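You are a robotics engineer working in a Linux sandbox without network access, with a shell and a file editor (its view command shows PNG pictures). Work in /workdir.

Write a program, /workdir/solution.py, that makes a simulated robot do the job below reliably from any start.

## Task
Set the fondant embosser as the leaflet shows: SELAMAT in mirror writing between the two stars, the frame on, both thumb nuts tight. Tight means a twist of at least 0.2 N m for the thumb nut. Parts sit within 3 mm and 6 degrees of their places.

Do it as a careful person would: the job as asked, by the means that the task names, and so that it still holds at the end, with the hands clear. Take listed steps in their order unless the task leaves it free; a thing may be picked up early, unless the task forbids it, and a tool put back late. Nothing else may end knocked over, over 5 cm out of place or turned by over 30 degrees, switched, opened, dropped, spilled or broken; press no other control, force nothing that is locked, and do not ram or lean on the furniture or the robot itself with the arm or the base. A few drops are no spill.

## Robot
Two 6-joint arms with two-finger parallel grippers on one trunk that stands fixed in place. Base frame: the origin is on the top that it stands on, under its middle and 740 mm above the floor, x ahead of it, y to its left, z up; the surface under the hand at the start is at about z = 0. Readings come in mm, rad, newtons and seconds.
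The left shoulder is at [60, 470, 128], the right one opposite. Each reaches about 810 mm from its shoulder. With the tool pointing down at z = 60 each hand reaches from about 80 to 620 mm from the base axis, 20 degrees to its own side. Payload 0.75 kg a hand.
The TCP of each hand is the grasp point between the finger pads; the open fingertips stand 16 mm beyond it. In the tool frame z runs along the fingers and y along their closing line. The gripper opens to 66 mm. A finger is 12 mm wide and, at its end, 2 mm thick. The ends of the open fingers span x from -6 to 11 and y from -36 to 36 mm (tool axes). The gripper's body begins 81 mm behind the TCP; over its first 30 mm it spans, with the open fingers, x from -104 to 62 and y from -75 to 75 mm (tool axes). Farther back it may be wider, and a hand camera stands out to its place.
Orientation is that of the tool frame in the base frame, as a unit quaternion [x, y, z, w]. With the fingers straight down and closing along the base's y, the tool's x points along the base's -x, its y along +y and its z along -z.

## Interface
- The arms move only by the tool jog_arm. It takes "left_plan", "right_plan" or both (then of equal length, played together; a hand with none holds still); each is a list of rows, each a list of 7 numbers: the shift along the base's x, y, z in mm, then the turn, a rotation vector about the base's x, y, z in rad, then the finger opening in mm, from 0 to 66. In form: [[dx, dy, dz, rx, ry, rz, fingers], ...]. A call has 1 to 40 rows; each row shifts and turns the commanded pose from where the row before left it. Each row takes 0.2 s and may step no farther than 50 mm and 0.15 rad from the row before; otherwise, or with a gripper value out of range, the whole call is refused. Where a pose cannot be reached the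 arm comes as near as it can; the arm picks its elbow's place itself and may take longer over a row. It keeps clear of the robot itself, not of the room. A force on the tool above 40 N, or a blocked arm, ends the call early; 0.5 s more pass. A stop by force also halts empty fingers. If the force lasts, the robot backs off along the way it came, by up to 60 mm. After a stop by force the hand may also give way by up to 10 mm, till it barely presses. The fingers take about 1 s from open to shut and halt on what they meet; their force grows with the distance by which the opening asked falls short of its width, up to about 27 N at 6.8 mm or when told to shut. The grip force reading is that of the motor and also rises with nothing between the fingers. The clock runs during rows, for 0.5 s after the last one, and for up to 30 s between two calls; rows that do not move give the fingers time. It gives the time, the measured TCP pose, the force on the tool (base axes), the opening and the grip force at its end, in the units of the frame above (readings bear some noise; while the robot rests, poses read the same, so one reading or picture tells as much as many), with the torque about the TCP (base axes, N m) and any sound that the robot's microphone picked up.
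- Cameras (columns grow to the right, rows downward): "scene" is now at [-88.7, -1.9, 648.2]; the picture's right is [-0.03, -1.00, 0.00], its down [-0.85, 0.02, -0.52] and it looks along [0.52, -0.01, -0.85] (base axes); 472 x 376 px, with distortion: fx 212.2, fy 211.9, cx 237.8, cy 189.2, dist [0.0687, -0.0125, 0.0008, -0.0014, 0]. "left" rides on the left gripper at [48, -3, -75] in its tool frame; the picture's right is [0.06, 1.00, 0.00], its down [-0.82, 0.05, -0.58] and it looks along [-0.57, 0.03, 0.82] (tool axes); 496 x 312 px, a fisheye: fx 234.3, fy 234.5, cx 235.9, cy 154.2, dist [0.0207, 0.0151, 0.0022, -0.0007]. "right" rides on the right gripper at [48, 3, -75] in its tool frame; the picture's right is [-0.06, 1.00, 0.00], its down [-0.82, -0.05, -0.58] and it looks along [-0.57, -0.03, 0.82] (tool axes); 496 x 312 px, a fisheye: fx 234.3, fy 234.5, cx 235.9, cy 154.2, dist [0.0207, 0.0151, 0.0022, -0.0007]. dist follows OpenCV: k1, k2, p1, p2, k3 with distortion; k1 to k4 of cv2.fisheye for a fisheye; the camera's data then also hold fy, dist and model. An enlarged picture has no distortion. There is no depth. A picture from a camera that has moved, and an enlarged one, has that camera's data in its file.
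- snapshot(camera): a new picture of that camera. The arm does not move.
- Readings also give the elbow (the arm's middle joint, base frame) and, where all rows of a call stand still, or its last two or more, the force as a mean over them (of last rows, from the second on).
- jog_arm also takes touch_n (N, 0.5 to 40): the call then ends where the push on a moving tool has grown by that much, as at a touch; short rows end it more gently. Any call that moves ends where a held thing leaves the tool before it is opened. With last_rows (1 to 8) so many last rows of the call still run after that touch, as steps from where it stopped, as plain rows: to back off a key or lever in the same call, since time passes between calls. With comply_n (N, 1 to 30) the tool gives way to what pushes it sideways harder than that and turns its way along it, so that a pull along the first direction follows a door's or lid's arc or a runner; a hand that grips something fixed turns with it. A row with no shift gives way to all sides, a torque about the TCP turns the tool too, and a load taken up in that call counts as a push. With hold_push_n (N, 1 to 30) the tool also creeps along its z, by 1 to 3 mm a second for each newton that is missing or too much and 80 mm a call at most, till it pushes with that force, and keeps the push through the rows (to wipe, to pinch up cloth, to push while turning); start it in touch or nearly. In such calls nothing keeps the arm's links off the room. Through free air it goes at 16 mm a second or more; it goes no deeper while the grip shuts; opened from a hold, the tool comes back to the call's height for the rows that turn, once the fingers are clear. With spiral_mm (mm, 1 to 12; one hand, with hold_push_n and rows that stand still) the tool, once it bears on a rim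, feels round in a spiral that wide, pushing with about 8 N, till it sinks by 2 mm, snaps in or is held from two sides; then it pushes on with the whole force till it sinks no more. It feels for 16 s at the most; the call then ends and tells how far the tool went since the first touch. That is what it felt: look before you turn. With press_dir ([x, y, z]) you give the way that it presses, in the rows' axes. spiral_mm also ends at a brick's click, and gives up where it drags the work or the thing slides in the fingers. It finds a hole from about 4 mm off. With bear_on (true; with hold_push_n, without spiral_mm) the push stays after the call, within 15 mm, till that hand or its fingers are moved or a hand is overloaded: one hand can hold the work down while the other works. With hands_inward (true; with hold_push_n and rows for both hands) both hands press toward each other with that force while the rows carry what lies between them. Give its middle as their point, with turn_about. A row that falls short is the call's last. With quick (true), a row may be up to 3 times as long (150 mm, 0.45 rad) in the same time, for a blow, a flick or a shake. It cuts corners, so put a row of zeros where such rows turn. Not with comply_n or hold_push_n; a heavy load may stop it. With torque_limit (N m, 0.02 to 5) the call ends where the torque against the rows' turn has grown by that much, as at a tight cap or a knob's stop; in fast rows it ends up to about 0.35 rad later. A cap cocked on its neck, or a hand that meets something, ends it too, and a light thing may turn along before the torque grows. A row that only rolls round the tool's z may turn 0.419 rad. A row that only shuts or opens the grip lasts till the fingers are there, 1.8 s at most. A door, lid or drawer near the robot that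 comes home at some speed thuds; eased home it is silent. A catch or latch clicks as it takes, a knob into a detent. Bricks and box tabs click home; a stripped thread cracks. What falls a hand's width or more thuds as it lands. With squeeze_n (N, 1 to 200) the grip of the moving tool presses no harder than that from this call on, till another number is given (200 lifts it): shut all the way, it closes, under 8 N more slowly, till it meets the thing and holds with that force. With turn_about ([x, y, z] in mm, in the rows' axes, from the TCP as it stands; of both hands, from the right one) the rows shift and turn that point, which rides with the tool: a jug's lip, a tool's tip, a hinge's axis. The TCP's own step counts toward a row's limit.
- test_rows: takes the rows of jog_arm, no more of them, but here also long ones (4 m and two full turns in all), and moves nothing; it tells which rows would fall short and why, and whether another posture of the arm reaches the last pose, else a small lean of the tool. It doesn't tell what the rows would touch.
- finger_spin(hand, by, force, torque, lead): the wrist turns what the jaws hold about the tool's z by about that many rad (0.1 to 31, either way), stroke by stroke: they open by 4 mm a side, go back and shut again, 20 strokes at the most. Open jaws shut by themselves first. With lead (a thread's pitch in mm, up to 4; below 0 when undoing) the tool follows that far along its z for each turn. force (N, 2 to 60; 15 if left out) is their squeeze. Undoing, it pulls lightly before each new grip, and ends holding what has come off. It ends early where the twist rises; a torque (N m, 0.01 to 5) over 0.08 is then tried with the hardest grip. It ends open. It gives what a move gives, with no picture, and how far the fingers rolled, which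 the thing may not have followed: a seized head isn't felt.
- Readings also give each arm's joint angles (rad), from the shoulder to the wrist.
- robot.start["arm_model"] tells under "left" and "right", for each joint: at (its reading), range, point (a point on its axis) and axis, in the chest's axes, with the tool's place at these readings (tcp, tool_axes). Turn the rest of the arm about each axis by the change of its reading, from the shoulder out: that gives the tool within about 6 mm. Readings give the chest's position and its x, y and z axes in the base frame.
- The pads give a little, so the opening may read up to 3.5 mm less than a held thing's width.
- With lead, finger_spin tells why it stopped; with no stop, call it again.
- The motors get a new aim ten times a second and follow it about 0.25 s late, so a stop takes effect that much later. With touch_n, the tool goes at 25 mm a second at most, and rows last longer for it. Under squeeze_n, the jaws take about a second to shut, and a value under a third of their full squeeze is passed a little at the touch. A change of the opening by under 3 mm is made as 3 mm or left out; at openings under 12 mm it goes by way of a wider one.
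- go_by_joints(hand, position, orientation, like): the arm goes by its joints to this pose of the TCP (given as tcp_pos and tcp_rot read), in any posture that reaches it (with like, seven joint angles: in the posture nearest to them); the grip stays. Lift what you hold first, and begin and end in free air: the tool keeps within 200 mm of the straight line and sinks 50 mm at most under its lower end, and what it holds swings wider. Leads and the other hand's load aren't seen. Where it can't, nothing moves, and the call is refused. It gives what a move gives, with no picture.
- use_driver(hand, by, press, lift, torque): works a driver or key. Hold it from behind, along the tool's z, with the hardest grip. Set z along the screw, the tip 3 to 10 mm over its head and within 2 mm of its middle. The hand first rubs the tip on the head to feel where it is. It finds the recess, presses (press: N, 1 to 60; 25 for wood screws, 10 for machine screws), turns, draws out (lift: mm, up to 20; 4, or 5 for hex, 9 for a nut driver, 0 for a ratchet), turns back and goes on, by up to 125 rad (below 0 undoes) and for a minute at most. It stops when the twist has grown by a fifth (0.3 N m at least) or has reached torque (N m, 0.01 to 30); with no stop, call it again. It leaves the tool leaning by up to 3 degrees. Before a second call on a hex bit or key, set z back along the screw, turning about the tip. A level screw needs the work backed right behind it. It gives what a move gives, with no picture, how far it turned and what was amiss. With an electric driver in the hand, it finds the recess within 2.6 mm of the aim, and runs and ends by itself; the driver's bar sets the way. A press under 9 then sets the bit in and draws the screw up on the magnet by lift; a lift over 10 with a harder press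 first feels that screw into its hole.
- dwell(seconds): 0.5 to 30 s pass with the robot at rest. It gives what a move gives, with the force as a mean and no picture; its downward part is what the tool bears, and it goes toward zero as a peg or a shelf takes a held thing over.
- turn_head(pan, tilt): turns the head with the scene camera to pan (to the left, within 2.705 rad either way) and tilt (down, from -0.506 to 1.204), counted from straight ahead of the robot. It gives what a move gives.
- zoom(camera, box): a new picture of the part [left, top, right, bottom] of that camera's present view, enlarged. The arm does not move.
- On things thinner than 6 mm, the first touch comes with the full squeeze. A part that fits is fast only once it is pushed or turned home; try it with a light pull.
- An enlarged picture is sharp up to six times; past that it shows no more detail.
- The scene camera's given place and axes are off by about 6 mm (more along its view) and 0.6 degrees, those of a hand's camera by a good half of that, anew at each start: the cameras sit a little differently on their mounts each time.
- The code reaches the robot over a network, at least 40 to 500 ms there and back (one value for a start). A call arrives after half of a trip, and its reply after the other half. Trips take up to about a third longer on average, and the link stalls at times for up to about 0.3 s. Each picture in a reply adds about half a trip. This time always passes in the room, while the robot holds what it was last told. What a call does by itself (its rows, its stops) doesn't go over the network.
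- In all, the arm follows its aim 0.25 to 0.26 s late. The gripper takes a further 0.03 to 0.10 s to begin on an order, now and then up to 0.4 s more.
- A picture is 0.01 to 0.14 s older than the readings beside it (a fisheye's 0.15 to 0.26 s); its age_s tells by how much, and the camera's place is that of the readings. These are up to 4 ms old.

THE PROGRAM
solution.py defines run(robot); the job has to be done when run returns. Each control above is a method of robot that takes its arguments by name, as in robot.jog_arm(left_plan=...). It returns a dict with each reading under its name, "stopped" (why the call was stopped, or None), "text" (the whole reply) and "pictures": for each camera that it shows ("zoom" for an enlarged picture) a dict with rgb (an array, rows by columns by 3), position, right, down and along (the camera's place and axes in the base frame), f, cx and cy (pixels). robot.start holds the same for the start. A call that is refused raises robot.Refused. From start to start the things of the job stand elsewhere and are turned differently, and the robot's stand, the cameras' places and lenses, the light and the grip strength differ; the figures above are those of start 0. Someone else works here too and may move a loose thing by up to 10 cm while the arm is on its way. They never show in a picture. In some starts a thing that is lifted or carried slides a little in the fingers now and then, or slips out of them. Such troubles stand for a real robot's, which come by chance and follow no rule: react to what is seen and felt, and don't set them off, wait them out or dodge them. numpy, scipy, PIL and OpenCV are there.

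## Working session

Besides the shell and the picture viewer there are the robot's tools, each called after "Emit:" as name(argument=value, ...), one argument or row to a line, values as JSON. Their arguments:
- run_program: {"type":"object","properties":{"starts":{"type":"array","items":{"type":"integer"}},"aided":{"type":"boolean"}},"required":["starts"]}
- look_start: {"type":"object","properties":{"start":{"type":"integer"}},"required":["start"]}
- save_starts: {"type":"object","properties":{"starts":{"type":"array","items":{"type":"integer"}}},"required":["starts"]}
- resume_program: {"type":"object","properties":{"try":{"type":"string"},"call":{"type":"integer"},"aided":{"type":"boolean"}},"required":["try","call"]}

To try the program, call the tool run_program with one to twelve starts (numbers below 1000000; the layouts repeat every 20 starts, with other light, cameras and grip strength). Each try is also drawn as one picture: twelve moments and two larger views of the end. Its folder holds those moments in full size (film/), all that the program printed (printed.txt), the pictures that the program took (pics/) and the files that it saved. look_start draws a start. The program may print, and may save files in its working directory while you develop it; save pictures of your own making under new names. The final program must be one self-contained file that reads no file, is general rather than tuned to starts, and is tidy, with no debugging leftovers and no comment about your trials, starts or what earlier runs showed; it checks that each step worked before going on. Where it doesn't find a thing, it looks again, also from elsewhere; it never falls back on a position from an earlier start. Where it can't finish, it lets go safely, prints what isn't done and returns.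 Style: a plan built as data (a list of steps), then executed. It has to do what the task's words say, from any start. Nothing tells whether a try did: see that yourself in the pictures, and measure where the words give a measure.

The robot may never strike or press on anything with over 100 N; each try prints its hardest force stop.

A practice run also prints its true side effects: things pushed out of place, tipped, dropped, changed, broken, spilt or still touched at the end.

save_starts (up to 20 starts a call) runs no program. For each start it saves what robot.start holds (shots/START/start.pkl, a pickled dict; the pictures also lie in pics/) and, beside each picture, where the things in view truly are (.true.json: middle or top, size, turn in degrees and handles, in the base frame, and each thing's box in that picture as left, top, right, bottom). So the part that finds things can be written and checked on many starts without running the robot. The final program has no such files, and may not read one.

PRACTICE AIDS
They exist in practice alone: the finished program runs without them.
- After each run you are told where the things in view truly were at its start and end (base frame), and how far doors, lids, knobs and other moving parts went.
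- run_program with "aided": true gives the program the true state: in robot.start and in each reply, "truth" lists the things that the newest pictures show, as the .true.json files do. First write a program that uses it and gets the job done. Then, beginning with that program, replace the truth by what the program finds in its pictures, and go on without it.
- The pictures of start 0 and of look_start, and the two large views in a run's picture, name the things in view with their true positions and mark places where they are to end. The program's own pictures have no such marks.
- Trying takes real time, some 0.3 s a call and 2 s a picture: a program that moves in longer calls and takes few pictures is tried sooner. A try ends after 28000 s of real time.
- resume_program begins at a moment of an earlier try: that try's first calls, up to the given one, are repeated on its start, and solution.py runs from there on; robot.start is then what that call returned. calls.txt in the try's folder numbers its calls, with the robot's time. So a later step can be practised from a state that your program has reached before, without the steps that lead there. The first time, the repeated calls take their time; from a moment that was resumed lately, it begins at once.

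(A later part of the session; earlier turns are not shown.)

```bash
cd /workdir && cat src/c_view.py
```

```text
# ---------------------------------------------------------------- finding a shape's pose in a picture

Fit = collections.namedtuple("Fit", "pose share cov")
RED, GREEN, BLUE = range(3)


def camera_pose(picture):
    axes = Rotation.from_matrix(np.c_[picture["right"], picture["down"], picture["along"]]).as_matrix()
    return pose(axes, picture["position"])


def zoom_box(picture, points, least):
    """The part of a camera's whole view that shows these points, which are given in the camera's axes."""
    ray = points[:, :2] / np.maximum(points[:, 2:], 1)
    r = np.linalg.norm(ray, axis=1, keepdims=True) + 1e-9
    k = picture["dist"]
    if picture["model"] == "fisheye":
        bent = np.arctan(r) * np.polyval([k[3], k[2], k[1], k[0], 1], np.arctan(r) ** 2)
    else:
        bent = r * np.polyval([k[1], k[0], 1], np.minimum(r * r, 3))
    size = np.array(picture["rgb"].shape[1::-1])
    pixels = np.clip(ray / r * bent * (picture["f"], picture["fy"]) + (picture["cx"], picture["cy"]), 0, size)
    low, high = pixels.min(0), pixels.max(0)
    half = np.minimum(np.maximum(high - low, least), size) / 2
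    middle = np.clip((low + high) / 2, half, size - half)
    return [int(v) for v in np.r_[middle - half, middle + half]]


class View:
    """An enlarged picture, with the best knowledge of where its camera stood."""

    def __init__(self, picture, camera):
        self.rgb, self.camera = picture["rgb"], camera
        self.f, self.centre = picture["f"], np.array([picture["cx"], picture["cy"]])
        self.size = np.array(self.rgb.shape[1::-1])
        self.image = cv2.GaussianBlur(self.rgb.astype(np.float32) + 14, (0, 0), 0.7)
        self.covered, self.blocks = np.zeros(self.rgb.shape[:2], np.uint8), []

    def project(self, points):
        p = apply(inv(self.camera), points)
        return self.f * p[..., :2] / np.maximum(p[..., 2:], 1) + self.centre

    def on_level(self, pixels, z):
        """The points at height z that these pixels show."""
        rays = np.c_[(np.reshape(pixels, (-1, 2)) - self.centre) / self.f, np.ones(np.size(pixels) // 2)]
        rays = rays @ self.camera[:3, :3].T
        return self.camera[:3, 3] + rays * (z - self.camera[2, 3]) / rays[:, 2:]

    def paint(self, canvas, points, value):
        points = points[apply(inv(self.camera), points)[:, 2] > 10]
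        if len(points) > 2:
            hull = cv2.convexHull(np.round(np.clip(self.project(points), -2000, 2000) * 8).astype(np.int32))
            cv2.fillConvexPoly(canvas, hull, value, shift=3)

    def behind(self, blocks, fingers=()):
        """This view without what the blocks (each a pose and a box) and the fingers (each a set of points) hide."""
        view = copy.copy(self)
        view.covered, view.blocks = self.covered.copy(), self.blocks + list(blocks)
        for points in fingers:
            self.paint(view.covered, points, 1)
        return view

    def from_above(self, z):
        """The level z as it would look from far above, at 2 mm a pixel."""
        picture = {"rgb": np.zeros((300, 600, 3), np.uint8), "f": 5000, "cx": 300, "cy": 150}
        camera = pose(np.c_[-Y, -X, -Z], (330, 0, z + 10000))
        frame = np.float32([(0, 0), (600, 0), (600, 300), (0, 300)])
        warp = cv2.getPerspectiveTransform(np.float32(self.project(View(picture, camera).on_level(frame, z))), frame)
        rgb = cv2.warpPerspective(cv2.blur(self.rgb, (3, 3)), warp, (600, 300), borderMode=cv2.BORDER_REPLICATE)
        return View({**picture, "rgb": rgb}, camera)

    def tint(self, channel, other):
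        return np.log(self.image[..., channel] / self.image[..., other])

    def purple(self):
        return np.clip(2 * self.tint(BLUE, GREEN) + 0.2, 0, 1)

    def read_glyph(self, T):
        """The glyph and the pose that best explain the purple on a tile, and how much of it they explain."""
        outline = self.project(apply(T, corners(TILES["?"].bounds)))
        low, high = np.clip([outline.min(0) - 2, outline.max(0) + 3], 0, self.size).astype(int)
        window, tile = np.s_[low[1]:high[1], low[0]:high[0]], np.zeros_like(self.covered)
        self.paint(tile, apply(T, corners(TILES["?"].bounds)), 1)
        counts, area = (tile > self.covered)[window], (self.f / norm(self.camera[:3, 3] - T[:3, 3])) ** 2
        readings = []
        for glyph, turned in itertools.product(GLYPHS, (T, T @ flat(0, 0, 0, np.pi))):
            tile[window] = 0
            for bar in TILES[glyph].bars:
                self.paint(tile, apply(turned, bar), 1)
            if apply(inv(T), self.camera[:3, 3])[2] < BODY_TOP:
                for box in TILES[glyph].boxes:
                    self.paint(tile, apply(T, corners(box)), 0)
            misfit = np.sum(counts * (tile[window] - self.purple[window]) ** 2) / area
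            readings.append((misfit, glyph, turned))
        misfit, glyph, T = min(readings, key=lambda reading: reading[0])
        rivals = [m for m, g, turned in readings if g != glyph or turned is not T and glyph not in "S*"]
        return glyph if min(rivals) > 1.2 * misfit + 10 else "?", T, misfit, min(rivals)

    def edges_of(self, shape, T):
        """For the shape's edges in view: their pixels, their normals, and how a step of the pose moves them."""
        edges = shape.facing(apply(inv(T), self.camera[:3, 3]))
        points = apply(T, edges[:, :3])
        pixels = self.project(points)
        cell = np.clip(pixels, 0, self.size - 1).astype(int)
        shown = (pixels > 4).all(1) & (pixels < self.size - 5).all(1) & (self.covered[cell[:, 1], cell[:, 0]] == 0)
        for place, box in self.blocks:
            shown &= ~ray_hits_box(apply(inv(place), self.camera[:3, 3]), apply(inv(place), points), box, -0.5)
        edges, points, pixels = edges[shown], points[shown], pixels[shown]
        by_shift = np.stack([self.project(points + 0.01 * axis) - pixels for axis in (X, Y, Z)], 2) / 0.01
        along = unit((by_shift @ (edges[:, 3:6] @ T[:3, :3].T)[..., None])[..., 0] + 1e-9)
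        by_turn = np.cross((points - T[:3, 3])[:, None], by_shift)
        return pixels, np.c_[along[:, 1], -along[:, 0]], np.concatenate([by_shift, by_turn], 2)

    def edges_near(self, pixels, normals, reach):
        """The offsets and strengths of the picture's clearest edges along each normal."""
        out, aside = np.arange(-reach - 4, reach + 5), np.linspace(-2.5, 2.5, 5)
        grid = (pixels[:, None, None] + out[:, None, None] * normals[:, None, None]
                + aside[:, None] * (normals[:, ::-1] * (-1, 1))[:, None, None])
        grid = grid.reshape(len(pixels), -1, 2).astype(np.float32)
        profile = cv2.remap(self.image, grid[..., 0], grid[..., 1], cv2.INTER_LINEAR, borderMode=cv2.BORDER_REPLICATE)
        profile = profile.reshape(len(pixels), len(out), len(aside), 3).mean(2)
        profile /= profile.mean(1, keepdims=True)
        slope = np.linalg.norm(profile[:, 2:] - profile[:, :-2], axis=2) / 2
        before, here, after = slope[:, 2:-4], slope[:, 3:-3], slope[:, 4:-2]
        sharp = (here - 0.7 * np.minimum(slope[:, :-6], slope[:, 6:])) / profile[:, 4:-4].mean(2)
        sharp = np.maximum(sharp - 0.003, 0)
        peak = (here >= before) & (here > after)
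        strength = peak * sharp / (sharp + 0.03)
        offset = out[4:-4] + peak * 0.5 * (before - after) / np.minimum(before - 2 * here + after, -1e-6)
        best = np.argsort(-strength, axis=1)[:, :max(3, reach // 2)]
        return np.take_along_axis(offset, best, 1), np.take_along_axis(strength, best, 1)

    def edge_maps(self):
        """For eight directions of the normal: how clear an edge lies near each pixel."""
        across, down = (cv2.Sobel(np.log(self.image), -1, *d, scale=1 / 8) for d in ((1, 0), (0, 1)))
        slopes = [np.linalg.norm(across * np.cos(a) + down * np.sin(a), axis=2) for a in np.arange(8) * np.pi / 8]
        maps = []
        for k, slope in enumerate(slopes):
            clear = np.maximum(slope - 1.5 * slopes[k - 4] - 0.7 * cv2.blur(slope, (7, 7)), 0).astype(np.float32)
            maps.append(cv2.GaussianBlur(cv2.dilate(clear / (clear + 0.03), np.ones((3, 3))), (0, 0), 1.5))
        return np.array(maps)

    def guesses(self, shape, T, cov, keep):
        """The poses round T whose edges fall best on the picture's, each with its score."""
        pixels, normals, moves = self.edges_of(shape, T)
        if len(pixels) < 15:
            return []
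        some = np.linspace(0, len(pixels) - 1, min(len(pixels), 120)).astype(int)
        pixels, normals, moves = pixels[some], normals[some], moves[some] @ np.linalg.cholesky(cov)
        ways = np.round(np.arctan2(normals[:, 1], normals[:, 0]) * 8 / np.pi).astype(int) % 8
        across = np.einsum("na,nak->nk", normals, moves)
        widths, axes = np.linalg.svd(across / np.sqrt(len(some)), full_matrices=False)[1:]
        count = int(np.clip(4 * np.prod(np.maximum(1, widths)), 50, 40000))
        draws = np.random.default_rng(0).normal(size=(count, 6)) * np.clip(widths, 0.01, 1.2) @ axes
        at = np.clip(pixels.ravel() + draws @ moves.reshape(-1, 6).T + 0.5, 0, np.tile(self.size - 1, len(some)))
        at = at.astype(int)
        scores = self.edge_maps[ways, at[:, 1::2], at[:, ::2]].mean(1) - 0.002 * (draws ** 2).sum(1)
        found = []
        while len(found) < keep and scores.max() > 0:
            best = scores.argmax()
            found.append((scores[best], moved(T, np.linalg.cholesky(cov) @ draws[best])))
            scores[np.linalg.norm((draws - draws[best]) @ axes.T * widths, axis=1) < 4] = -1
        return found

    def refine(self, shape, T, expected, cov):
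        """Draws the pose onto the picture's edges; the share tells how much of the shape found an edge."""
        belief, known, share = np.linalg.inv(cov), np.zeros((6, 6)), 0.0
        for reach, widths in ((10, (4, 3, 2.2)), (6, (2, 1.5, 1.2)), (4, (1.0, 0.8, 0.8))):
            pixels, normals, moves = self.edges_of(shape, T)
            if len(pixels) < 15:
                return Fit(expected, 0.0, cov)
            across = np.einsum("na,nak->nk", normals, moves)
            offsets, strengths = self.edges_near(pixels, normals, reach)
            step, pull = np.zeros(6), belief @ step_between(T, expected)
            for width in np.repeat(widths, 2):
                weights = strengths * np.exp(-0.5 * ((offsets - (across @ step)[:, None]) / width) ** 2)
                weights /= weights.sum(1, keepdims=True) + 0.15
                trust = 0.15 / width ** 2
                known = trust * (across.T * weights.sum(1)) @ across
                step = np.linalg.solve(known + belief, trust * across.T @ (weights * offsets).sum(1) + pull)
                share = float(weights.sum(1).mean())
            T = moved(T, step)
        return Fit(T, share, np.linalg.inv(known + belief))

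    def fit(self, shape, expected, cov, tries=4):
        """The shape's pose, sought as far round the expected one as the covariance allows."""
        starts = [expected] + [T for _, T in self.guesses(shape, expected, cov, tries)]
        return max((self.refine(shape, T, expected, cov) for T in starts), key=lambda fit: fit.share)
```

```bash
cd /workdir && cat src/d_arm.py
```

```text
# ---------------------------------------------------------------- an arm with soft joints and untrue readings

JOINTS = [0, 1, 3, 4, 5, 6]
SHOULDER, ELBOW, WRIST, ROLL = 1, 2, 4, 5
PLAY = np.array([2.3, 0, 5, 1.1, 2.3, 2.2]) / 1000
SCATTER = np.array([1.5, 2.5, 3.5, 1.8, 2.5, 2.2]) / 1000
SAG = np.r_[0, 0, -7, 0, 0, 0, 4.6e-5, 2.5e-5, 4.5e-5, np.zeros(6)]
SAG_COV = np.diag(np.square(np.r_[2, 2, 5, 0.02, 0.02, 0.01, 5e-6, 5e-6, 5e-6, SCATTER]))
FAULT_COV = np.diag(np.square([6, 6, 2] + [0.04] * 6 + [1.5] * 3 + [0.007] * 3))
WOBBLE = spread(0.7, 0.7, 0.005, 0.005)
WIDE_BOX = [106, 50, 366, 230]


class Trouble(Exception):
    """A step did not go as planned."""


class Arm:
    """Moves one hand and keeps track of where it truly is.

    Each joint comes to rest short of its aim, so the aim is given a lead. The lead is learnt on the way; it is made
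    of an offset of the commanded pose, the sag of shoulder and elbow, friction, and a rest that changes with posture.
    The readings are off by a fault: a shift of the base, an offset of each joint, a shift and turn of the tool.
    The fault is learnt from sights of the bed.
    """

    def __init__(self, robot, side):
        start = robot.start
        model = start["arm_model"][side]
        chest = pose(np.array(start["chest axes"]).T, start["chest position"])
        self.robot, self.side, self.lens = robot, side, start["pictures"][side]
        self.zero, self.limits = np.array(model["at"])[JOINTS], np.array(model["range"])[JOINTS]
        self.pivots = apply(chest, model["point"])[JOINTS]
        self.axes = unit(np.array(model["axis"])[JOINTS] @ chest[:3, :3].T)
        self.end = chest @ pose(Rotation.from_matrix(np.array(model["tool_axes"]).T).as_matrix(), model["tcp"])
        self.handed = np.sign(self.axes[ROLL] @ self.end[:3, 2])
        self.fault, self.fault_cov, self.sights, self.mount = np.zeros(15), FAULT_COV, [], np.eye(4)
        self.read(start)
        self.aim, self.sag, self.sag_cov, self.opening = self.q, SAG, SAG_COV, 66.0
        self.eye = inv(self.model(self.q)[0]) @ camera_pose(self.lens)

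    # kinematics

    def model(self, q):
        """The tool's pose at these joint angles, and its step for a turn of each joint."""
        R, at, axes, pivots = np.eye(3), np.zeros(3), [], []
        for axis, pivot, angle in zip(self.axes, self.pivots, q - self.zero):
            axes.append(R @ axis)
            pivots.append(R @ pivot + at)
            R = R @ turn(axis * angle)
            at = pivots[-1] - R @ pivot
        T = pose(R, at) @ self.end
        return T, np.hstack([np.cross(axes, T[:3, 3] - pivots), axes]).T

    def solve(self, T, q):
        for _ in range(25):
            here, moves = self.model(q)
            change = np.linalg.lstsq(moves, step_between(here, T), rcond=None)[0]
            q = q + change / max(1, np.abs(change).max() / 0.5)
            if np.abs(change).max() < 1e-5:
                return q
        return None

    def tool_at(self, q):
        T = self.model(q + self.fault[3:9])[0] @ pose(turn(self.fault[12:]), self.fault[9:12])
        return moved(T, self.fault[:3])

    @property
    def tool(self):
        return self.tool_at(self.q)

    def joints_for(self, T, near=None):
        """The joint readings at which the tool truly has this pose, or None if it is out of reach."""
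        T = moved(T, -self.fault[:3]) @ inv(pose(turn(self.fault[12:]), self.fault[9:12]))
        if near is None:
            out, now = T[:3, 3] - 200 * T[:3, 2] - self.pivots[0], self.pivots[4] - self.pivots[0]
            near = np.array([self.zero[0] + self.axes[0, 2] * wrap(np.arctan2(*out[1::-1]) - np.arctan2(*now[1::-1])),
                             0.2, 1.25, 0, 1.7, 0])
            near[5] = yaw_of(inv(self.model(near)[0]) @ T)
        q = self.solve(T, near)
        if q is None:
            return None
        q = wrap(q - self.fault[3:9])
        return q if self.leeway(q) > 0.04 and q[ELBOW] > 0.25 and q[WRIST] > 0.15 else None

    def leeway(self, q):
        return min((q - self.limits[:, 0]).min(), (self.limits[:, 1] - q).min())

    # learning the fault

    def fault_moves(self, q):
        T, moves = self.model(q + self.fault[3:9])
        return np.hstack([np.eye(6)[:, :3], moves, np.kron(np.eye(2), T[:3, :3])])

    def doubt(self, point):
        """How far a thing at this point may seem to be off, seen from the hand."""
        moves = self.fault_moves(self.q)
        return carried(2 * (moves @ self.fault_cov @ moves.T + WOBBLE), point - self.tool[:3, 3])

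    def learn(self, fit, true_pose):
        lever = self.tool[:3, 3] - fit.pose[:3, 3]
        seen_from = true_pose @ inv(fit.pose) @ self.tool
        self.sights = [s for s in self.sights if np.abs(s[0] - self.q).max() > 0.06]
        self.sights.append((self.q, seen_from, np.linalg.inv(carried(fit.cov, lever) + WOBBLE)))
        for _ in range(3):
            known = np.linalg.inv(FAULT_COV)
            pull = -known @ self.fault
            for q, tool, weight in self.sights:
                moves = self.fault_moves(q)
                known = known + moves.T @ weight @ moves
                pull = pull + moves.T @ weight @ step_between(self.tool_at(q), tool)
            self.fault_cov = np.linalg.inv(known)
            self.fault = self.fault + self.fault_cov @ pull

    # looking

    def look(self, points=None):
        """An enlarged picture of the points, or else of all round the fingertips."""
        box = WIDE_BOX
        if points is not None:
            box = zoom_box(self.lens, apply(inv(self.tool @ self.mount @ self.eye), points), 110)
        picture = self.robot.zoom(camera=self.side, box=box)["pictures"]["zoom"]
        return View(picture, self.tool @ self.mount @ inv(self.model(self.q)[0]) @ camera_pose(picture))

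    def fingers(self):
        return [apply(self.tool, finger) for finger in finger_points(self.width + 1.5, (-1, 16, 40, 70))]

    def find_fingertips(self, view):
        """Tells from the fingertips in the picture how the camera sits on the hand."""
        fit = view.fit(fingertip_shape(self.width), self.tool, spread(3, 3.5, 0.004, 0.005))
        note("tips", self.side, fit.share, step_between(self.tool, fit.pose))  # DBG
        if fit.share > 0.7:
            self.mount = inv(fit.pose) @ self.tool @ self.mount
        return fit.share > 0.7

    # moving

    def read(self, reply):
        q = np.array(reply[f"{self.side}_joint angles"])[JOINTS]
        T, moves = self.model(q)
        self.q = q + np.linalg.pinv(moves[:3]) @ (reply[f"{self.side}_tcp_pos"] - T[:3, 3])
        self.width, self.twist = reply[f"{self.side}_gripper_width"], -T[:3, 2] @ reply[f"{self.side}_wrist_torque"]

    def order(self, control, **arguments):
        """Calls a control that moves the hand. After a stop the aim is no longer where it was sent."""
        reply = getattr(self.robot, control)(**arguments)
        self.read(reply)
        if reply["stopped"] or control != "jog_arm":
            self.aim, self.sag, self.sag_cov = self.q, np.r_[np.zeros(6), self.sag[6:]], SAG_COV
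        return reply

    def send(self, aims, rest=2):
        rows, last = [], self.model(self.aim)[0]
        for T in (self.model(q)[0] for q in aims):
            step, last = step_between(last, T), T
            parts = 1 + int(max(norm(step[:3]) / 48, norm(step[3:]) / 0.145))
            rows += [[*(step / parts).tolist(), self.opening]] * parts
        rows += [[0.0] * 6 + [self.opening]] * rest
        self.aim = aims[-1] if len(aims) else self.aim
        for first in range(0, len(rows), 40):
            reply = self.order("jog_arm", **{f"{self.side}_plan": rows[first:first + 40]})
            if reply["stopped"]:
                raise Trouble(f"the {self.side} arm stopped: {reply['stopped']}")

    def lead_terms(self, q, way):
        """How each unknown adds to the lead of joints that have come to q this way (1 or -1 for each)."""
        T, moves = self.model(q)
        lever = moves[2] - 100 * np.cross(moves[3:].T, T[:3, 2])[:, 2]
        offset = np.linalg.pinv(moves)
        return np.c_[offset[:, :3], offset[:, 3:] @ T[:3, :3], np.diag(lever)[:, 1:3],
                     np.diag(way * np.abs(lever))[:, SHOULDER], np.eye(6)]

    def follow(self, path, free=True):
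        """Takes the joints along the path. In free air, where they come to rest tells more about their lead."""
        kept = np.r_[np.ones(9), np.full(6, np.exp(-0.1 - norm(path[-1] - self.q) / 0.5))]
        self.sag, self.sag_cov = kept * self.sag, np.outer(kept, kept) * self.sag_cov + (1 - kept ** 2) * SAG_COV
        before = self.q  # DBG
        mark, lead, way, aims = self.q, self.aim - self.q, np.zeros(6), []
        for q in path:
            going = np.abs(q - mark) > 0.0003
            way, mark = np.where(going, np.sign(q - mark), way), np.where(going, q, mark)
            aims.append(q + np.where(way != 0, self.lead_terms(q, way) @ self.sag + way * PLAY, lead))
        if len(aims) == 1:
            aims = [self.aim + part * (aims[0] - self.aim) for part in (0.55, 0.85, 1)]
        self.send(aims)
        record("move", self.side, before, path[-1], way, self.aim, self.q, self.sag, len(path), free)  # DBG
        if free:
            terms = self.lead_terms(path[-1], way)[way != 0]
            doubt = terms @ self.sag_cov @ terms.T + np.diag(SCATTER[way != 0] ** 2)
            gain = self.sag_cov @ terms.T @ np.linalg.inv(doubt)
            self.sag = self.sag + gain @ (path[-1] - self.q)[way != 0]
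            self.sag_cov = self.sag_cov - gain @ terms @ self.sag_cov

    def line(self, start, T, stride):
        """Joint angles that take the tool from the start angles to the pose, or near it, in a straight line."""
        near = start if np.abs(step_between(self.tool_at(start), T)[3:]).max() < 0.5 else None
        for _ in range(12):
            goal = self.joints_for(T, near)
            if goal is not None:
                break
            T = moved(T, 4 * unit((self.pivots[0] - T[:3, 3]) * (1, 1, 0)))
        else:
            raise Trouble(f"the {self.side} arm can't reach its place")
        origin = self.tool_at(start)[:3, 3]
        count = 1 + int(1.5 * max(norm(T[:3, 3] - origin) / stride, np.abs(goal - start).max() / 0.16))
        path = []
        for t in (0.5 - 0.5 * np.cos(np.pi * (k + 1) / count) for k in range(count)):
            blend = start + t * (goal - start)
            q = self.joints_for(pose(self.tool_at(blend)[:3, :3], origin + t * (T[:3, 3] - origin)), blend)
            path.append(blend if q is None else q)
        return path

    def goto(self, *poses, stride=40, free=True):
        path = [self.q]
        for T in poses:
            path += self.line(path[-1], T, stride)
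        self.follow(path[1:], free)

    def settle(self, goal, part, slack, above=0.0, tries=7):
        """Nudges the part (a pose in the tool's axes) to where the shoulder alone would lower it onto the goal.

        A joint that moves lands a little off, so only those are moved that gain more than they scatter.
        The slack is what is good enough: sideways, in height, in tilt and in yaw.
        """
        weights = 1 / np.array(slack)[[0, 0, 1, 2, 2, 3]]
        for _ in range(tries):
            here = self.tool @ part
            moves = self.model(self.q + self.fault[3:9])[1]
            moves[:3] += np.cross(moves[3:].T, here[:3, 3] - self.tool[:3, 3]).T
            miss, options = step_between(here, goal), []
            for chosen in itertools.product((0, 1), repeat=5):
                used = np.insert(chosen, SHOULDER, 1).astype(bool)
                A = weights[:, None] * moves * used
                change = np.linalg.lstsq(A, weights * miss, rcond=None)[0] * used
                left = norm(weights * miss - A @ change)
                options.append((left ** 2 + 0.5 * np.sum(np.delete(A * SCATTER, SHOULDER, 1) ** 2), left, change))
            change = np.zeros(6) if options[0][1] < 1 else min(options[1:], key=lambda option: option[0])[2]
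            change[SHOULDER] = 0
            rise = miss[2] + above - moves[2] @ change
            if abs(rise) > slack[1]:
                change[SHOULDER] = rise / moves[2, SHOULDER]
            if not change.any():
                break
            self.follow([self.q + change])
        note("  settle", _, options[0][1], step_between(self.tool @ part, goal))  # DBG

    def lower(self, depth):
        """Lowers the tool with the shoulder alone; what it meets on the way is pressed only lightly."""
        change = np.eye(6)[SHOULDER] * -depth / self.model(self.q)[1][2, SHOULDER]
        count = 3 + int(abs(depth) / 3)
        self.follow([self.q + change * (k + 1) / count for k in range(count)], free=False)

    def wiggle_to(self, T, radius=1.4):
        """Goes slowly to the pose in small circles, so that the load doesn't stay caught on an edge."""
        path = np.array(self.line(self.q, T, 0.6))
        levers = np.linalg.norm(self.model(self.q)[1][:2, [0, WRIST]], axis=0)
        angles = np.arange(len(path) - 3)[:, None] - (0, np.pi / 2)
        path[:-3, [0, WRIST]] += radius * np.sin(angles) / levers
        self.follow(path, free=False)

    def relax(self):
        """Takes friction's part out of the shoulder's lead, so that the arm won't creep while the wrist rolls."""
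        aim = self.aim.copy()
        aim[SHOULDER] = self.q[SHOULDER] + self.lead_terms(self.q, np.zeros(6))[SHOULDER] @ self.sag
        self.send([aim], rest=0)

    @property
    def rolled(self):
        """The angle that the wrist is sent to, counted the way that a nut in the fingers tightens."""
        return self.handed * self.aim[ROLL]

    def roll(self, angle, rows=14, **limits):
        """Rolls the wrist alone to this angle, and tells whether a rising twist stopped it."""
        axis, change = self.model(self.aim)[0][:3, 2], angle - self.rolled
        self.aim = self.aim + self.handed * change * np.eye(6)[ROLL]
        plan = [[0.0, 0.0, 0.0, *(axis * change / rows).tolist(), self.opening]] * rows
        reply = self.order("jog_arm", **{f"{self.side}_plan": plan}, **limits)
        note("  roll", self.rolled, self.tool[:3, 3], self.width, reply[f"{self.side}_finger_force"], self.twist, [(t["centre"], t["yaw"]) for t in reply.get("truth", []) if "nut" in t["name"] and norm(t["centre"] - self.tool[:3, 3]) < 50])  # DBG
        if reply["stopped"] and "torque" not in reply["stopped"]:
            raise Trouble(f"the {self.side} arm stopped: {reply['stopped']}")
        return bool(reply["stopped"])

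    def twist_home(self, wanted):
        """Rolls on in small steps till the twist has grown to what is wanted or the fingers slip; gives the twist."""
        twists = [0.0]
        while len(twists) < 16 and sum(twist > 0.6 * wanted for twist in twists) < 6 and self.leeway(self.aim) > 0.08:
            self.roll(self.rolled + 0.04, 2)
            twists.append(self.twist)
            if np.mean(twists[-2:]) > wanted:
                break
        return max(np.convolve(twists, (0.5, 0.5)))

    def grip(self, opening):
        self.opening = float(opening)
        self.send([], rest=3)
```

```bash
cd /workdir && cat src/e_world.py src/f_survey.py
```

```text
# ---------------------------------------------------------------- what stands where

BOARD = ((-150, -420, 0), (150, 420, BOARD_TOP))
FRAME_REST = ((66, -124, BOARD_TOP), (134, 124, BOARD_TOP + 10))
RESTS = [((66, y - 5, BOARD_TOP), (134, y + 5, BOARD_TOP + 10)) for y in (-118, 118)]
TABLE = ((-2000, -2000, -50), (2000, 2000, 0))
TRUNK = [((-90, -30, 0), (30, 30, 700)), ((-60, -60, 0), (60, 60, 12))]

SURE = spread(1.5, 1.5, 0.015, 0.02)

# A seat's pose is in the bed's axes. Above it lie the rim on which a part lands if it misses, the height from which
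# it is lined up, and the height at which it may be let go. The slack is how well it has to be lined up.
Seat = collections.namedtuple("Seat", "name kind pose rim hover home slack")
TILE_SEATS = [Seat(f"the {glyph} in pocket {k + 1}", glyph, flat(0, (4 - k) * PITCH, POCKET_FLOOR),
                   PLATE_TOP - POCKET_FLOOR, 27, 1.8, (0.4, 1.5, 0.02, 0.01)) for k, glyph in enumerate(ROW)]
FRAME_SEAT = Seat("the frame", "frame", flat(0, 0, FRAME_LEVEL), STUD_TOP - FRAME_LEVEL, 14, 4,
                  (0.5, 1.5, 0.008, 0.003))
NUT_SEATS = [Seat(f"the {side} thumb nut", "nut", flat(0, y, NUT_LEVEL), STUD_TOP - NUT_LEVEL, 14, 12,
                  (0.5, 1.5, 0.015, 0.1)) for side, y in (("left", STUD_Y), ("right", -STUD_Y))]
SEATS = [*TILE_SEATS, FRAME_SEAT, *NUT_SEATS]


class Thing:
    """A tile (its kind is its glyph, or "?" while that can't be read), the frame or a nut."""

    def __init__(self, kind, T, doubt=SURE):
        self.kind, self.pose, self.doubt, self.shape = kind, T, doubt, SHAPES[kind]

    @property
    def blocks(self):
        return [(self.pose, box) for box in (self.shape.boxes if self.kind == "frame" else [self.shape.bounds])]


def twins(kind):
    """The turns that leave a part looking the same."""
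    count = 12 if kind == "nut" else 2 if kind in ("S", "*", "?", "frame") else 1
    return [flat(0, 0, 0, 2 * np.pi * k / count) for k in range(count)]


def offset_from(goal, thing):
    """The step from the goal to the thing, leaving out turns that make no difference."""
    step = min((step_between(goal @ twin, thing.pose) for twin in twins(thing.kind)), key=lambda s: norm(s[3:]))
    return step * (1, 1, 1, 1, 1, thing.kind != "nut")


class World:
    def __init__(self):
        self.bed = self.board = self.leaflet = None
        self.things = []

    def level(self, x, y):
        """The height of what lies under this place."""
        return BOARD_TOP * (box_gap(apply(inv(self.board), (x, y, 1)), BOARD) < 0)

    def at_seat(self, seat):
        """The part that sits in the seat, if it is the right one. A nut may be anywhere on its stud."""
        for thing in (thing for thing in self.things if thing.kind == seat.kind and thing.doubt is SURE):
            off = offset_from(self.bed @ seat.pose, thing)
            if norm(off[:2]) < 2.5 and off[2] < (10 if seat.kind == "nut" else 2.2) and norm(off[3:]) < 0.09:
                return thing
        return None

    def seated(self):
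        return [thing for thing in map(self.at_seat, SEATS) if thing is not None]

    def move_bed(self, T):
        """The bed lies loose; what sits on it goes with it."""
        bed = flat(*T[:2, 3], BOARD_TOP, yaw_of(T))
        for thing in self.seated():
            thing.pose = bed @ inv(self.bed) @ thing.pose
        self.bed = bed

    def bed_now(self):
        """The bed's shape with as much of the assembly as is on it, and the parts that this shape includes."""
        tiles, frame = [self.at_seat(seat) for seat in TILE_SEATS], self.at_seat(FRAME_SEAT)
        if not all(tiles):
            return SHAPES["bed"], []
        return (SHAPES["clamped bed"], tiles + [frame]) if frame else (SHAPES["set bed"], tiles)

    def next_part(self, seat):
        """The part to be moved next for this seat, and whether it is to go into it."""
        seated, goal = self.seated(), self.bed @ seat.pose
        loose = sorted((t for t in self.things if t not in seated), key=lambda t: norm(t.pose[:3, 3] - goal[:3, 3]))
        astray = [t for t in loose if box_gap(apply(inv(self.bed), t.pose[:3, 3]) * (1, 1, 0), SHAPES["bed"].bounds) < 5]
        choice = astray + [t for t in loose if t.kind == seat.kind] + [t for t in loose if t.kind == "?"]
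        if not choice:
            raise Trouble("the part is nowhere to be seen")
        return choice[0], choice[0].kind == seat.kind

    def fallen(self, thing):
        """The pose of a thing that has fallen back onto its lowest face."""
        T = thing.pose
        axis = np.abs(T[2, :3]).argmax()
        up = T[:3, axis] * np.sign(T[2, axis])
        T = moved(T, np.r_[0, 0, 0, np.cross(up, Z)])
        return raised(T, self.level(*T[:2, 3]) - apply(T, corners(thing.shape.bounds))[:, 2].min())

    def place_aside(self, thing, arm):
        if thing.kind == "frame":
            return apply(self.board, np.mean(FRAME_REST, 0)) + 5 * Z
        return self.free_spots(thing, [arm])[-1]

    def covers(self, thing):
        """What may hide a part of the thing."""
        return self.blocks(thing) + [(self.bed, box) for box in SHAPES["bed"].boxes[1:]]

    def blocks(self, *but):
        return [block for thing in self.things if thing not in but for block in thing.blocks]

    def obstacles(self, but=None):
        studs = [((-4, y - 4, 0), (4, y + 4, STUD_TOP)) for y in (-STUD_Y, STUD_Y)]
        fixed = [(np.eye(4), box) for box in [TABLE, *TRUNK]] + [(self.board, box) for box in [BOARD, *RESTS]]
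        fixed += [(self.bed, box) for box in [SHAPES["bed"].bounds, *studs]]
        return fixed + ([self.leaflet] if self.leaflet else []) + self.blocks(but)

    def free_spots(self, but, arms):
        """Level places with room round them: two that both arms reach well, and one near each arm."""
        grid = np.array([(x, y, self.level(x, y) + 6) for x in range(120, 440, 10) for y in range(-300, 301, 10)])
        blocks = [(np.eye(4), TRUNK[1]), (self.board, FRAME_REST), (self.bed, SHAPES["bed"].bounds), *self.blocks(but)]
        room = np.min([box_gap(apply(inv(T), grid), box) for T, box in blocks], 0)
        rim = np.abs(apply(inv(self.board), grid)[:, :2]) - BOARD[1][:2]
        comfort = np.minimum(np.minimum(room, np.abs(rim.max(1)) + 6), 42) - 8 * (grid[:, 2] < BOARD_TOP)
        reach = [np.linalg.norm(grid[:, :2] - arm.pivots[0][:2], axis=1) for arm in arms]
        strains = [np.maximum(np.max(reach, 0) - 500, 0) / 4] * 2 + [np.abs(r - 380) / 10 for r in reach]
        spots = []
        for strain in strains:
            best = np.argmax(comfort - strain)
            if comfort[best] > 20:
                spots.append(grid[best] - 6 * Z)
            comfort[np.linalg.norm(grid - grid[best], axis=1) < 35] = 0
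        return spots


# ---------------------------------------------------------------- how to hold a part, and by which way to bring it

Grasp = collections.namedtuple("Grasp", "pose width cost")
Leg = collections.namedtuple("Leg", "arm grasp end last")

DOWN = np.diag([-1.0, 1, -1])
HAND = np.array(list(itertools.product((-104, -50, 0, 62), (-75, -38, 0, 38, 75), (-81, -111, -150))), float)
SPARE_OPENING, CLEAR_HEIGHT = 12, 90


def grasps_of(kind):
    """Each grasp leans about the closing line; its pose is the tool's in the part's axes."""
    def grasp(yaw, lean, height, beyond, aside, width, cost):
        hand = pose(turn(yaw * Z) @ turn(np.radians(lean) * Y) @ DOWN, height * Z)
        return Grasp(hand @ pose(at=(-aside, 0, beyond - 16)), width, cost)

    ends = (np.pi / 2, -np.pi / 2)
    if kind == "frame":
        return [grasp(yaw, lean, 4.5, 2.7, 3.5, 52, abs(lean) / 8) for yaw in ends for lean in range(-18, 19, 6)]
    if kind == "nut":
        return [grasp(k * np.pi / 6, 0, 14, 6.5, 0, 27, 0) for k in range(12)]
    leans = [s * lean for lean in (25, 40, 50, 65, 90, 115, 140, 165) for s in (-1, 1)]
    return ([grasp(yaw, lean, 14, 6, 2.5, 26, abs(lean) / 8) for yaw in ends for lean in (0, -10, 10)]
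            + [grasp(yaw, lean, 15, 4.5, 3, 26, 1) for yaw in ends for lean in leans]
            + [grasp(yaw, lean, 12, 4.5, 3, 20, 3) for yaw in (0, np.pi) for lean in [0] + leans])


def gap_to(obstacles, points):
    return min(box_gap(apply(inv(T), points), box).min() for T, box in obstacles)


def aloft(tool):
    """The pose straight above, at which the hand and its load clear all that lies on the table."""
    return raised(tool, max(25, CLEAR_HEIGHT - tool[2, 3], 75 - apply(tool, HAND)[:, 2].min()))


def way_out(tool):
    """The steepest direction in which the open fingers leave what lies between them."""
    return unit(Z - tool[2, 1] * tool[:3, 1])


def strain_of(arm, grasp, T, obstacles):
    """How awkward it is to hold a part in this pose; None if the arm can't."""
    tool = T @ grasp.pose
    tilt = np.arccos(np.clip(-tool[2, 2], -1, 1))
    if tilt > 0.9 or norm((tool[:3, 3] - 200 * tool[:3, 2] - arm.pivots[0])[:2]) > 620:
        return None
    hand = gap_to(obstacles, apply(tool, HAND))
    q = arm.joints_for(tool) if hand > 10 else None
    above = None if q is None else arm.joints_for(aloft(tool), q)
    if above is None:
        return None
    elbow, wrist = np.minimum(q, above)[[ELBOW, WRIST]]
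    if elbow < 0.55 or wrist < 0.35 or min(arm.leeway(q), arm.leeway(above)) < 0.15:
        return None
    fingers = np.vstack(finger_points(grasp.width) + finger_points(grasp.width + SPARE_OPENING))
    fingers = apply(tool, fingers)
    gap = gap_to(obstacles, np.vstack([fingers + out * way_out(tool) for out in (0, 10, 20)]))
    if gap < -0.5:
        return None
    return (2 * tilt + max(0, 3 - gap) + max(0, 35 - hand) / 8 + 8 * max(0, 0.85 - elbow) + 4 * max(0, 0.6 - wrist)
            + 3 * max(0, abs(q[ROLL]) - 2.5))


def rests_of(kind, spots):
    """The poses in which a part may be put down on the way: upright or, for a tile, on one of its sides."""
    stances = [np.eye(4)] + [pose(turn(s * np.pi / 2 * X), (0, 12 * s, 10)) for s in (-1, 1) if kind in TILES]
    return [flat(*spot, k * np.pi / 4) @ stance for stance in stances for spot in spots for k in range(8)]


def tipped(rest, grasp, kind, angle):
    """The rest pose tipped about the closing line, onto an edge from which the part falls back by itself."""
    T = moved(rest, np.r_[0, 0, 0, angle * (rest @ grasp.pose)[:3, 1]])
    bounds = corners(SHAPES[kind].bounds)
    return raised(T, apply(rest, bounds)[:, 2].min() - apply(T, bounds)[:, 2].min())


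def first_leg(world, arms, thing, goal):
    """The first leg of the easiest way that takes the thing to the goal, or with no goal, to stand upright."""
    obstacles, grasps = world.obstacles(thing), grasps_of(thing.kind)
    holds = [(arm, k) for arm in arms for k in range(len(grasps))]
    rests = rests_of(thing.kind, world.free_spots(thing, arms)) if thing.kind != "frame" else []

    def strains(T):
        found = {(arm, k): strain_of(arm, grasps[k], T, obstacles) for arm, k in holds}
        return {hold: strain + grasps[hold[1]].cost for hold, strain in found.items() if strain is not None}

    @functools.cache
    def putting(hold, index):
        arm, grasp, rest = hold[0], grasps[hold[1]], rests[index]
        upright = rest[2, 2] > 0.9 and grasp.width == 26
        angles = (0, -0.2, 0.2, -0.36, 0.36) if upright and grasp.pose[2, 2] > -0.9 else (0,)
        ends = [(tipped(rest, grasp, thing.kind, angle), 4 * abs(angle)) for angle in angles]
        found = [(strain_of(arm, grasp, end, obstacles), extra, end) for end, extra in ends]
        return min(((s + extra, end) for s, extra, end in found if s is not None), key=lambda f: f[0], default=None)

    taking = functools.cache(lambda index: strains(rests[index]))
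    finishes = []
    for end in [] if goal is None else [goal @ twin for twin in twins(thing.kind)]:
        swing = norm(step_between(thing.pose, end)[3:]) * (10 if thing.kind == "frame" else 0.1)
        finishes += [(hold, strain + swing, end) for hold, strain in strains(end).items()
                     if grasps[hold[1]].pose[2, 2] < -0.95 and grasps[hold[1]].width > 20]
    reached, ways = {hold: (strain, None) for hold, strain in strains(thing.pose).items()}, []
    for _ in range(4):
        ways += [(reached[hold][0] + strain, reached[hold][1] or Leg(hold[0], grasps[hold[1]], end, True))
                 for hold, strain, end in finishes if hold in reached]
        if ways:
            return min(ways, key=lambda way: way[0])[1]
        further = dict(reached)
        for index, rest in enumerate(rests):
            puts = [(hold, cost, leg, putting(hold, index)) for hold, (cost, leg) in reached.items()]
            puts = [(cost + put[0] + 10, leg or Leg(hold[0], grasps[hold[1]], put[1], False))
                    for hold, cost, leg, put in puts if put]
            if puts:
                cost, leg = min(puts, key=lambda put: put[0])
                if goal is None and rest[2, 2] > 0.9:
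                    ways.append((cost, leg))
                for hold, strain in taking(index).items():
                    if hold not in further or cost + strain < further[hold][0]:
                        further[hold] = cost + strain, leg
        reached = further
    raise Trouble("no hand can bring the part")
# ---------------------------------------------------------------- finding everything with the scene camera

FIELD = ((80, -600, 0), (600, 600, 40))
MIDDLE = (325, 0)


def largest_patch(mask):
    count, labels, stats, _ = cv2.connectedComponentsWithStats(mask.astype(np.uint8))
    return np.argwhere(labels == 1 + stats[1:, 4].argmax())[:, ::-1] if count > 1 else np.zeros((0, 2), int)


class Surveyor:
    def __init__(self, robot, world):
        self.robot, self.world, self.correction = robot, world, np.eye(4)

    def panorama(self):
        """One large picture of the field, put together from enlarged ones."""
        if self.world.board is None:
            self.robot.turn_head(pan=0.0, tilt=1.0)
        lens = self.robot.snapshot(camera="scene")["pictures"]["scene"]
        points, f = apply(inv(camera_pose(lens)), corners(FIELD)), 1300
        left, top, right, bottom = zoom_box(lens, points, 0)
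        outline = f * points[:, :2] / points[:, 2:]
        origin, size = outline.min(0), np.ptp(outline, axis=0).astype(int).tolist()
        rgb = np.zeros((size[1], size[0], 3), np.uint8)
        for y in np.linspace(top, bottom - 63, 2 + (bottom - top - 64) // 58).astype(int).tolist():
            for x in np.linspace(left, right - 79, 2 + (right - left - 80) // 74).astype(int).tolist():
                part = self.robot.zoom(camera="scene", box=[x, y, x + 79, y + 63])["pictures"]["zoom"]
                scale = f / part["f"]
                warp = np.c_[scale * np.eye(2), -scale * np.array([part["cx"], part["cy"]]) - origin]
                cv2.warpAffine(part["rgb"], warp, size, rgb, cv2.INTER_LINEAR, cv2.BORDER_TRANSPARENT)
        picture = {"rgb": rgb, "f": f, "cx": -origin[0], "cy": -origin[1]}
        record("pano", {**part, **picture, "rgb": cv2.imencode(".png", rgb)[1]}, self.world, SPY[0].truth)  # DBG
        return View(picture, self.correction @ camera_pose(lens))

    def find_flat(self, view, shape, z, cov):
        """Seeks a large thing that lies at height z anywhere on the table, first as seen from above."""
        top = view.from_above(z + BOARD_TOP)
        found = [guess for yaw in np.arange(-4, 5) * 0.3
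                 for guess in top.guesses(shape, flat(*MIDDLE, z, yaw), spread(70, 0.1, 1e-4, 0.12), 3)]
        fits = [top.fit(shape, T, spread(8, 0.1, 1e-4, 0.03), 2) for _, T in sorted(found, key=lambda f: -f[0])[:8]]
        fits = sorted(fits, key=lambda fit: -fit.share)[:3]
        return max((view.fit(shape, fit.pose, cov) for fit in fits), key=lambda fit: fit.share)

    def find_board(self, view):
        """The board is known to lie level, so it also tells how the camera truly sits."""
        fit = self.find_flat(view, SHAPES["board"], 0, spread(6, 8, 0.015, 0.01))
        note("board", fit.share, step_between(np.eye(4), fit.pose))  # DBG
        if fit.share < 0.45:
            raise Trouble("the board is nowhere to be seen")
        self.world.board = flat(*fit.pose[:2, 3], 0, yaw_of(fit.pose))
        self.correction = self.world.board @ inv(fit.pose)
        view.camera = self.correction @ view.camera

    def find_bed(self, view):
        world, (shape, parts) = self.world, self.world.bed_now()
        view, fit = view.behind(world.blocks(*parts) if parts else [b for t in world.seated() for b in t.blocks]), None
        if world.bed is not None:
            fit = view.fit(shape, world.bed, spread(4, 0.5, 0.002, 0.03))
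        if fit is None or fit.share < 0.5:
            fit = self.find_flat(view, shape, BOARD_TOP, spread(3, 0.5, 0.002, 0.015))
        note("bed", fit.share, step_between(np.eye(4), fit.pose))  # DBG
        if fit.share < 0.35:
            raise Trouble("the bed is nowhere to be seen")
        world.move_bed(fit.pose)

    def find_leaflet(self, view):
        """The leaflet is the one large white thing; it leans back from its lower edge."""
        board = np.zeros_like(view.covered)
        view.paint(board, apply(self.world.board, corners(BOARD)), 1)
        blue, tint = view.image[..., BLUE], view.tint(BLUE, RED)
        white = (tint > np.median(tint[board > 0]) + 0.2) & (blue > np.median(blue[board > 0])) & (board == 0)
        white = cv2.morphologyEx(white.astype(np.uint8), cv2.MORPH_CLOSE, np.ones((7, 7)))
        patch = largest_patch(cv2.morphologyEx(white, cv2.MORPH_OPEN, np.ones((9, 70))))
        if len(patch) > 5000:
            ends = view.on_level(cv2.approxPolyDP(cv2.convexHull(patch), 4, True), 0)
            a, b = min(zip(ends, np.roll(ends, 1, 0)), key=lambda e: (e[0] + e[1])[0] - norm(e[0] - e[1]))
            foot = flat(*(a + b) / 2, np.arctan((a - b)[0] / (b - a)[1]))
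            self.world.leaflet = foot @ pose(turn(0.35 * Y)), ((0, -220, 0), (100, 220, 285))
```

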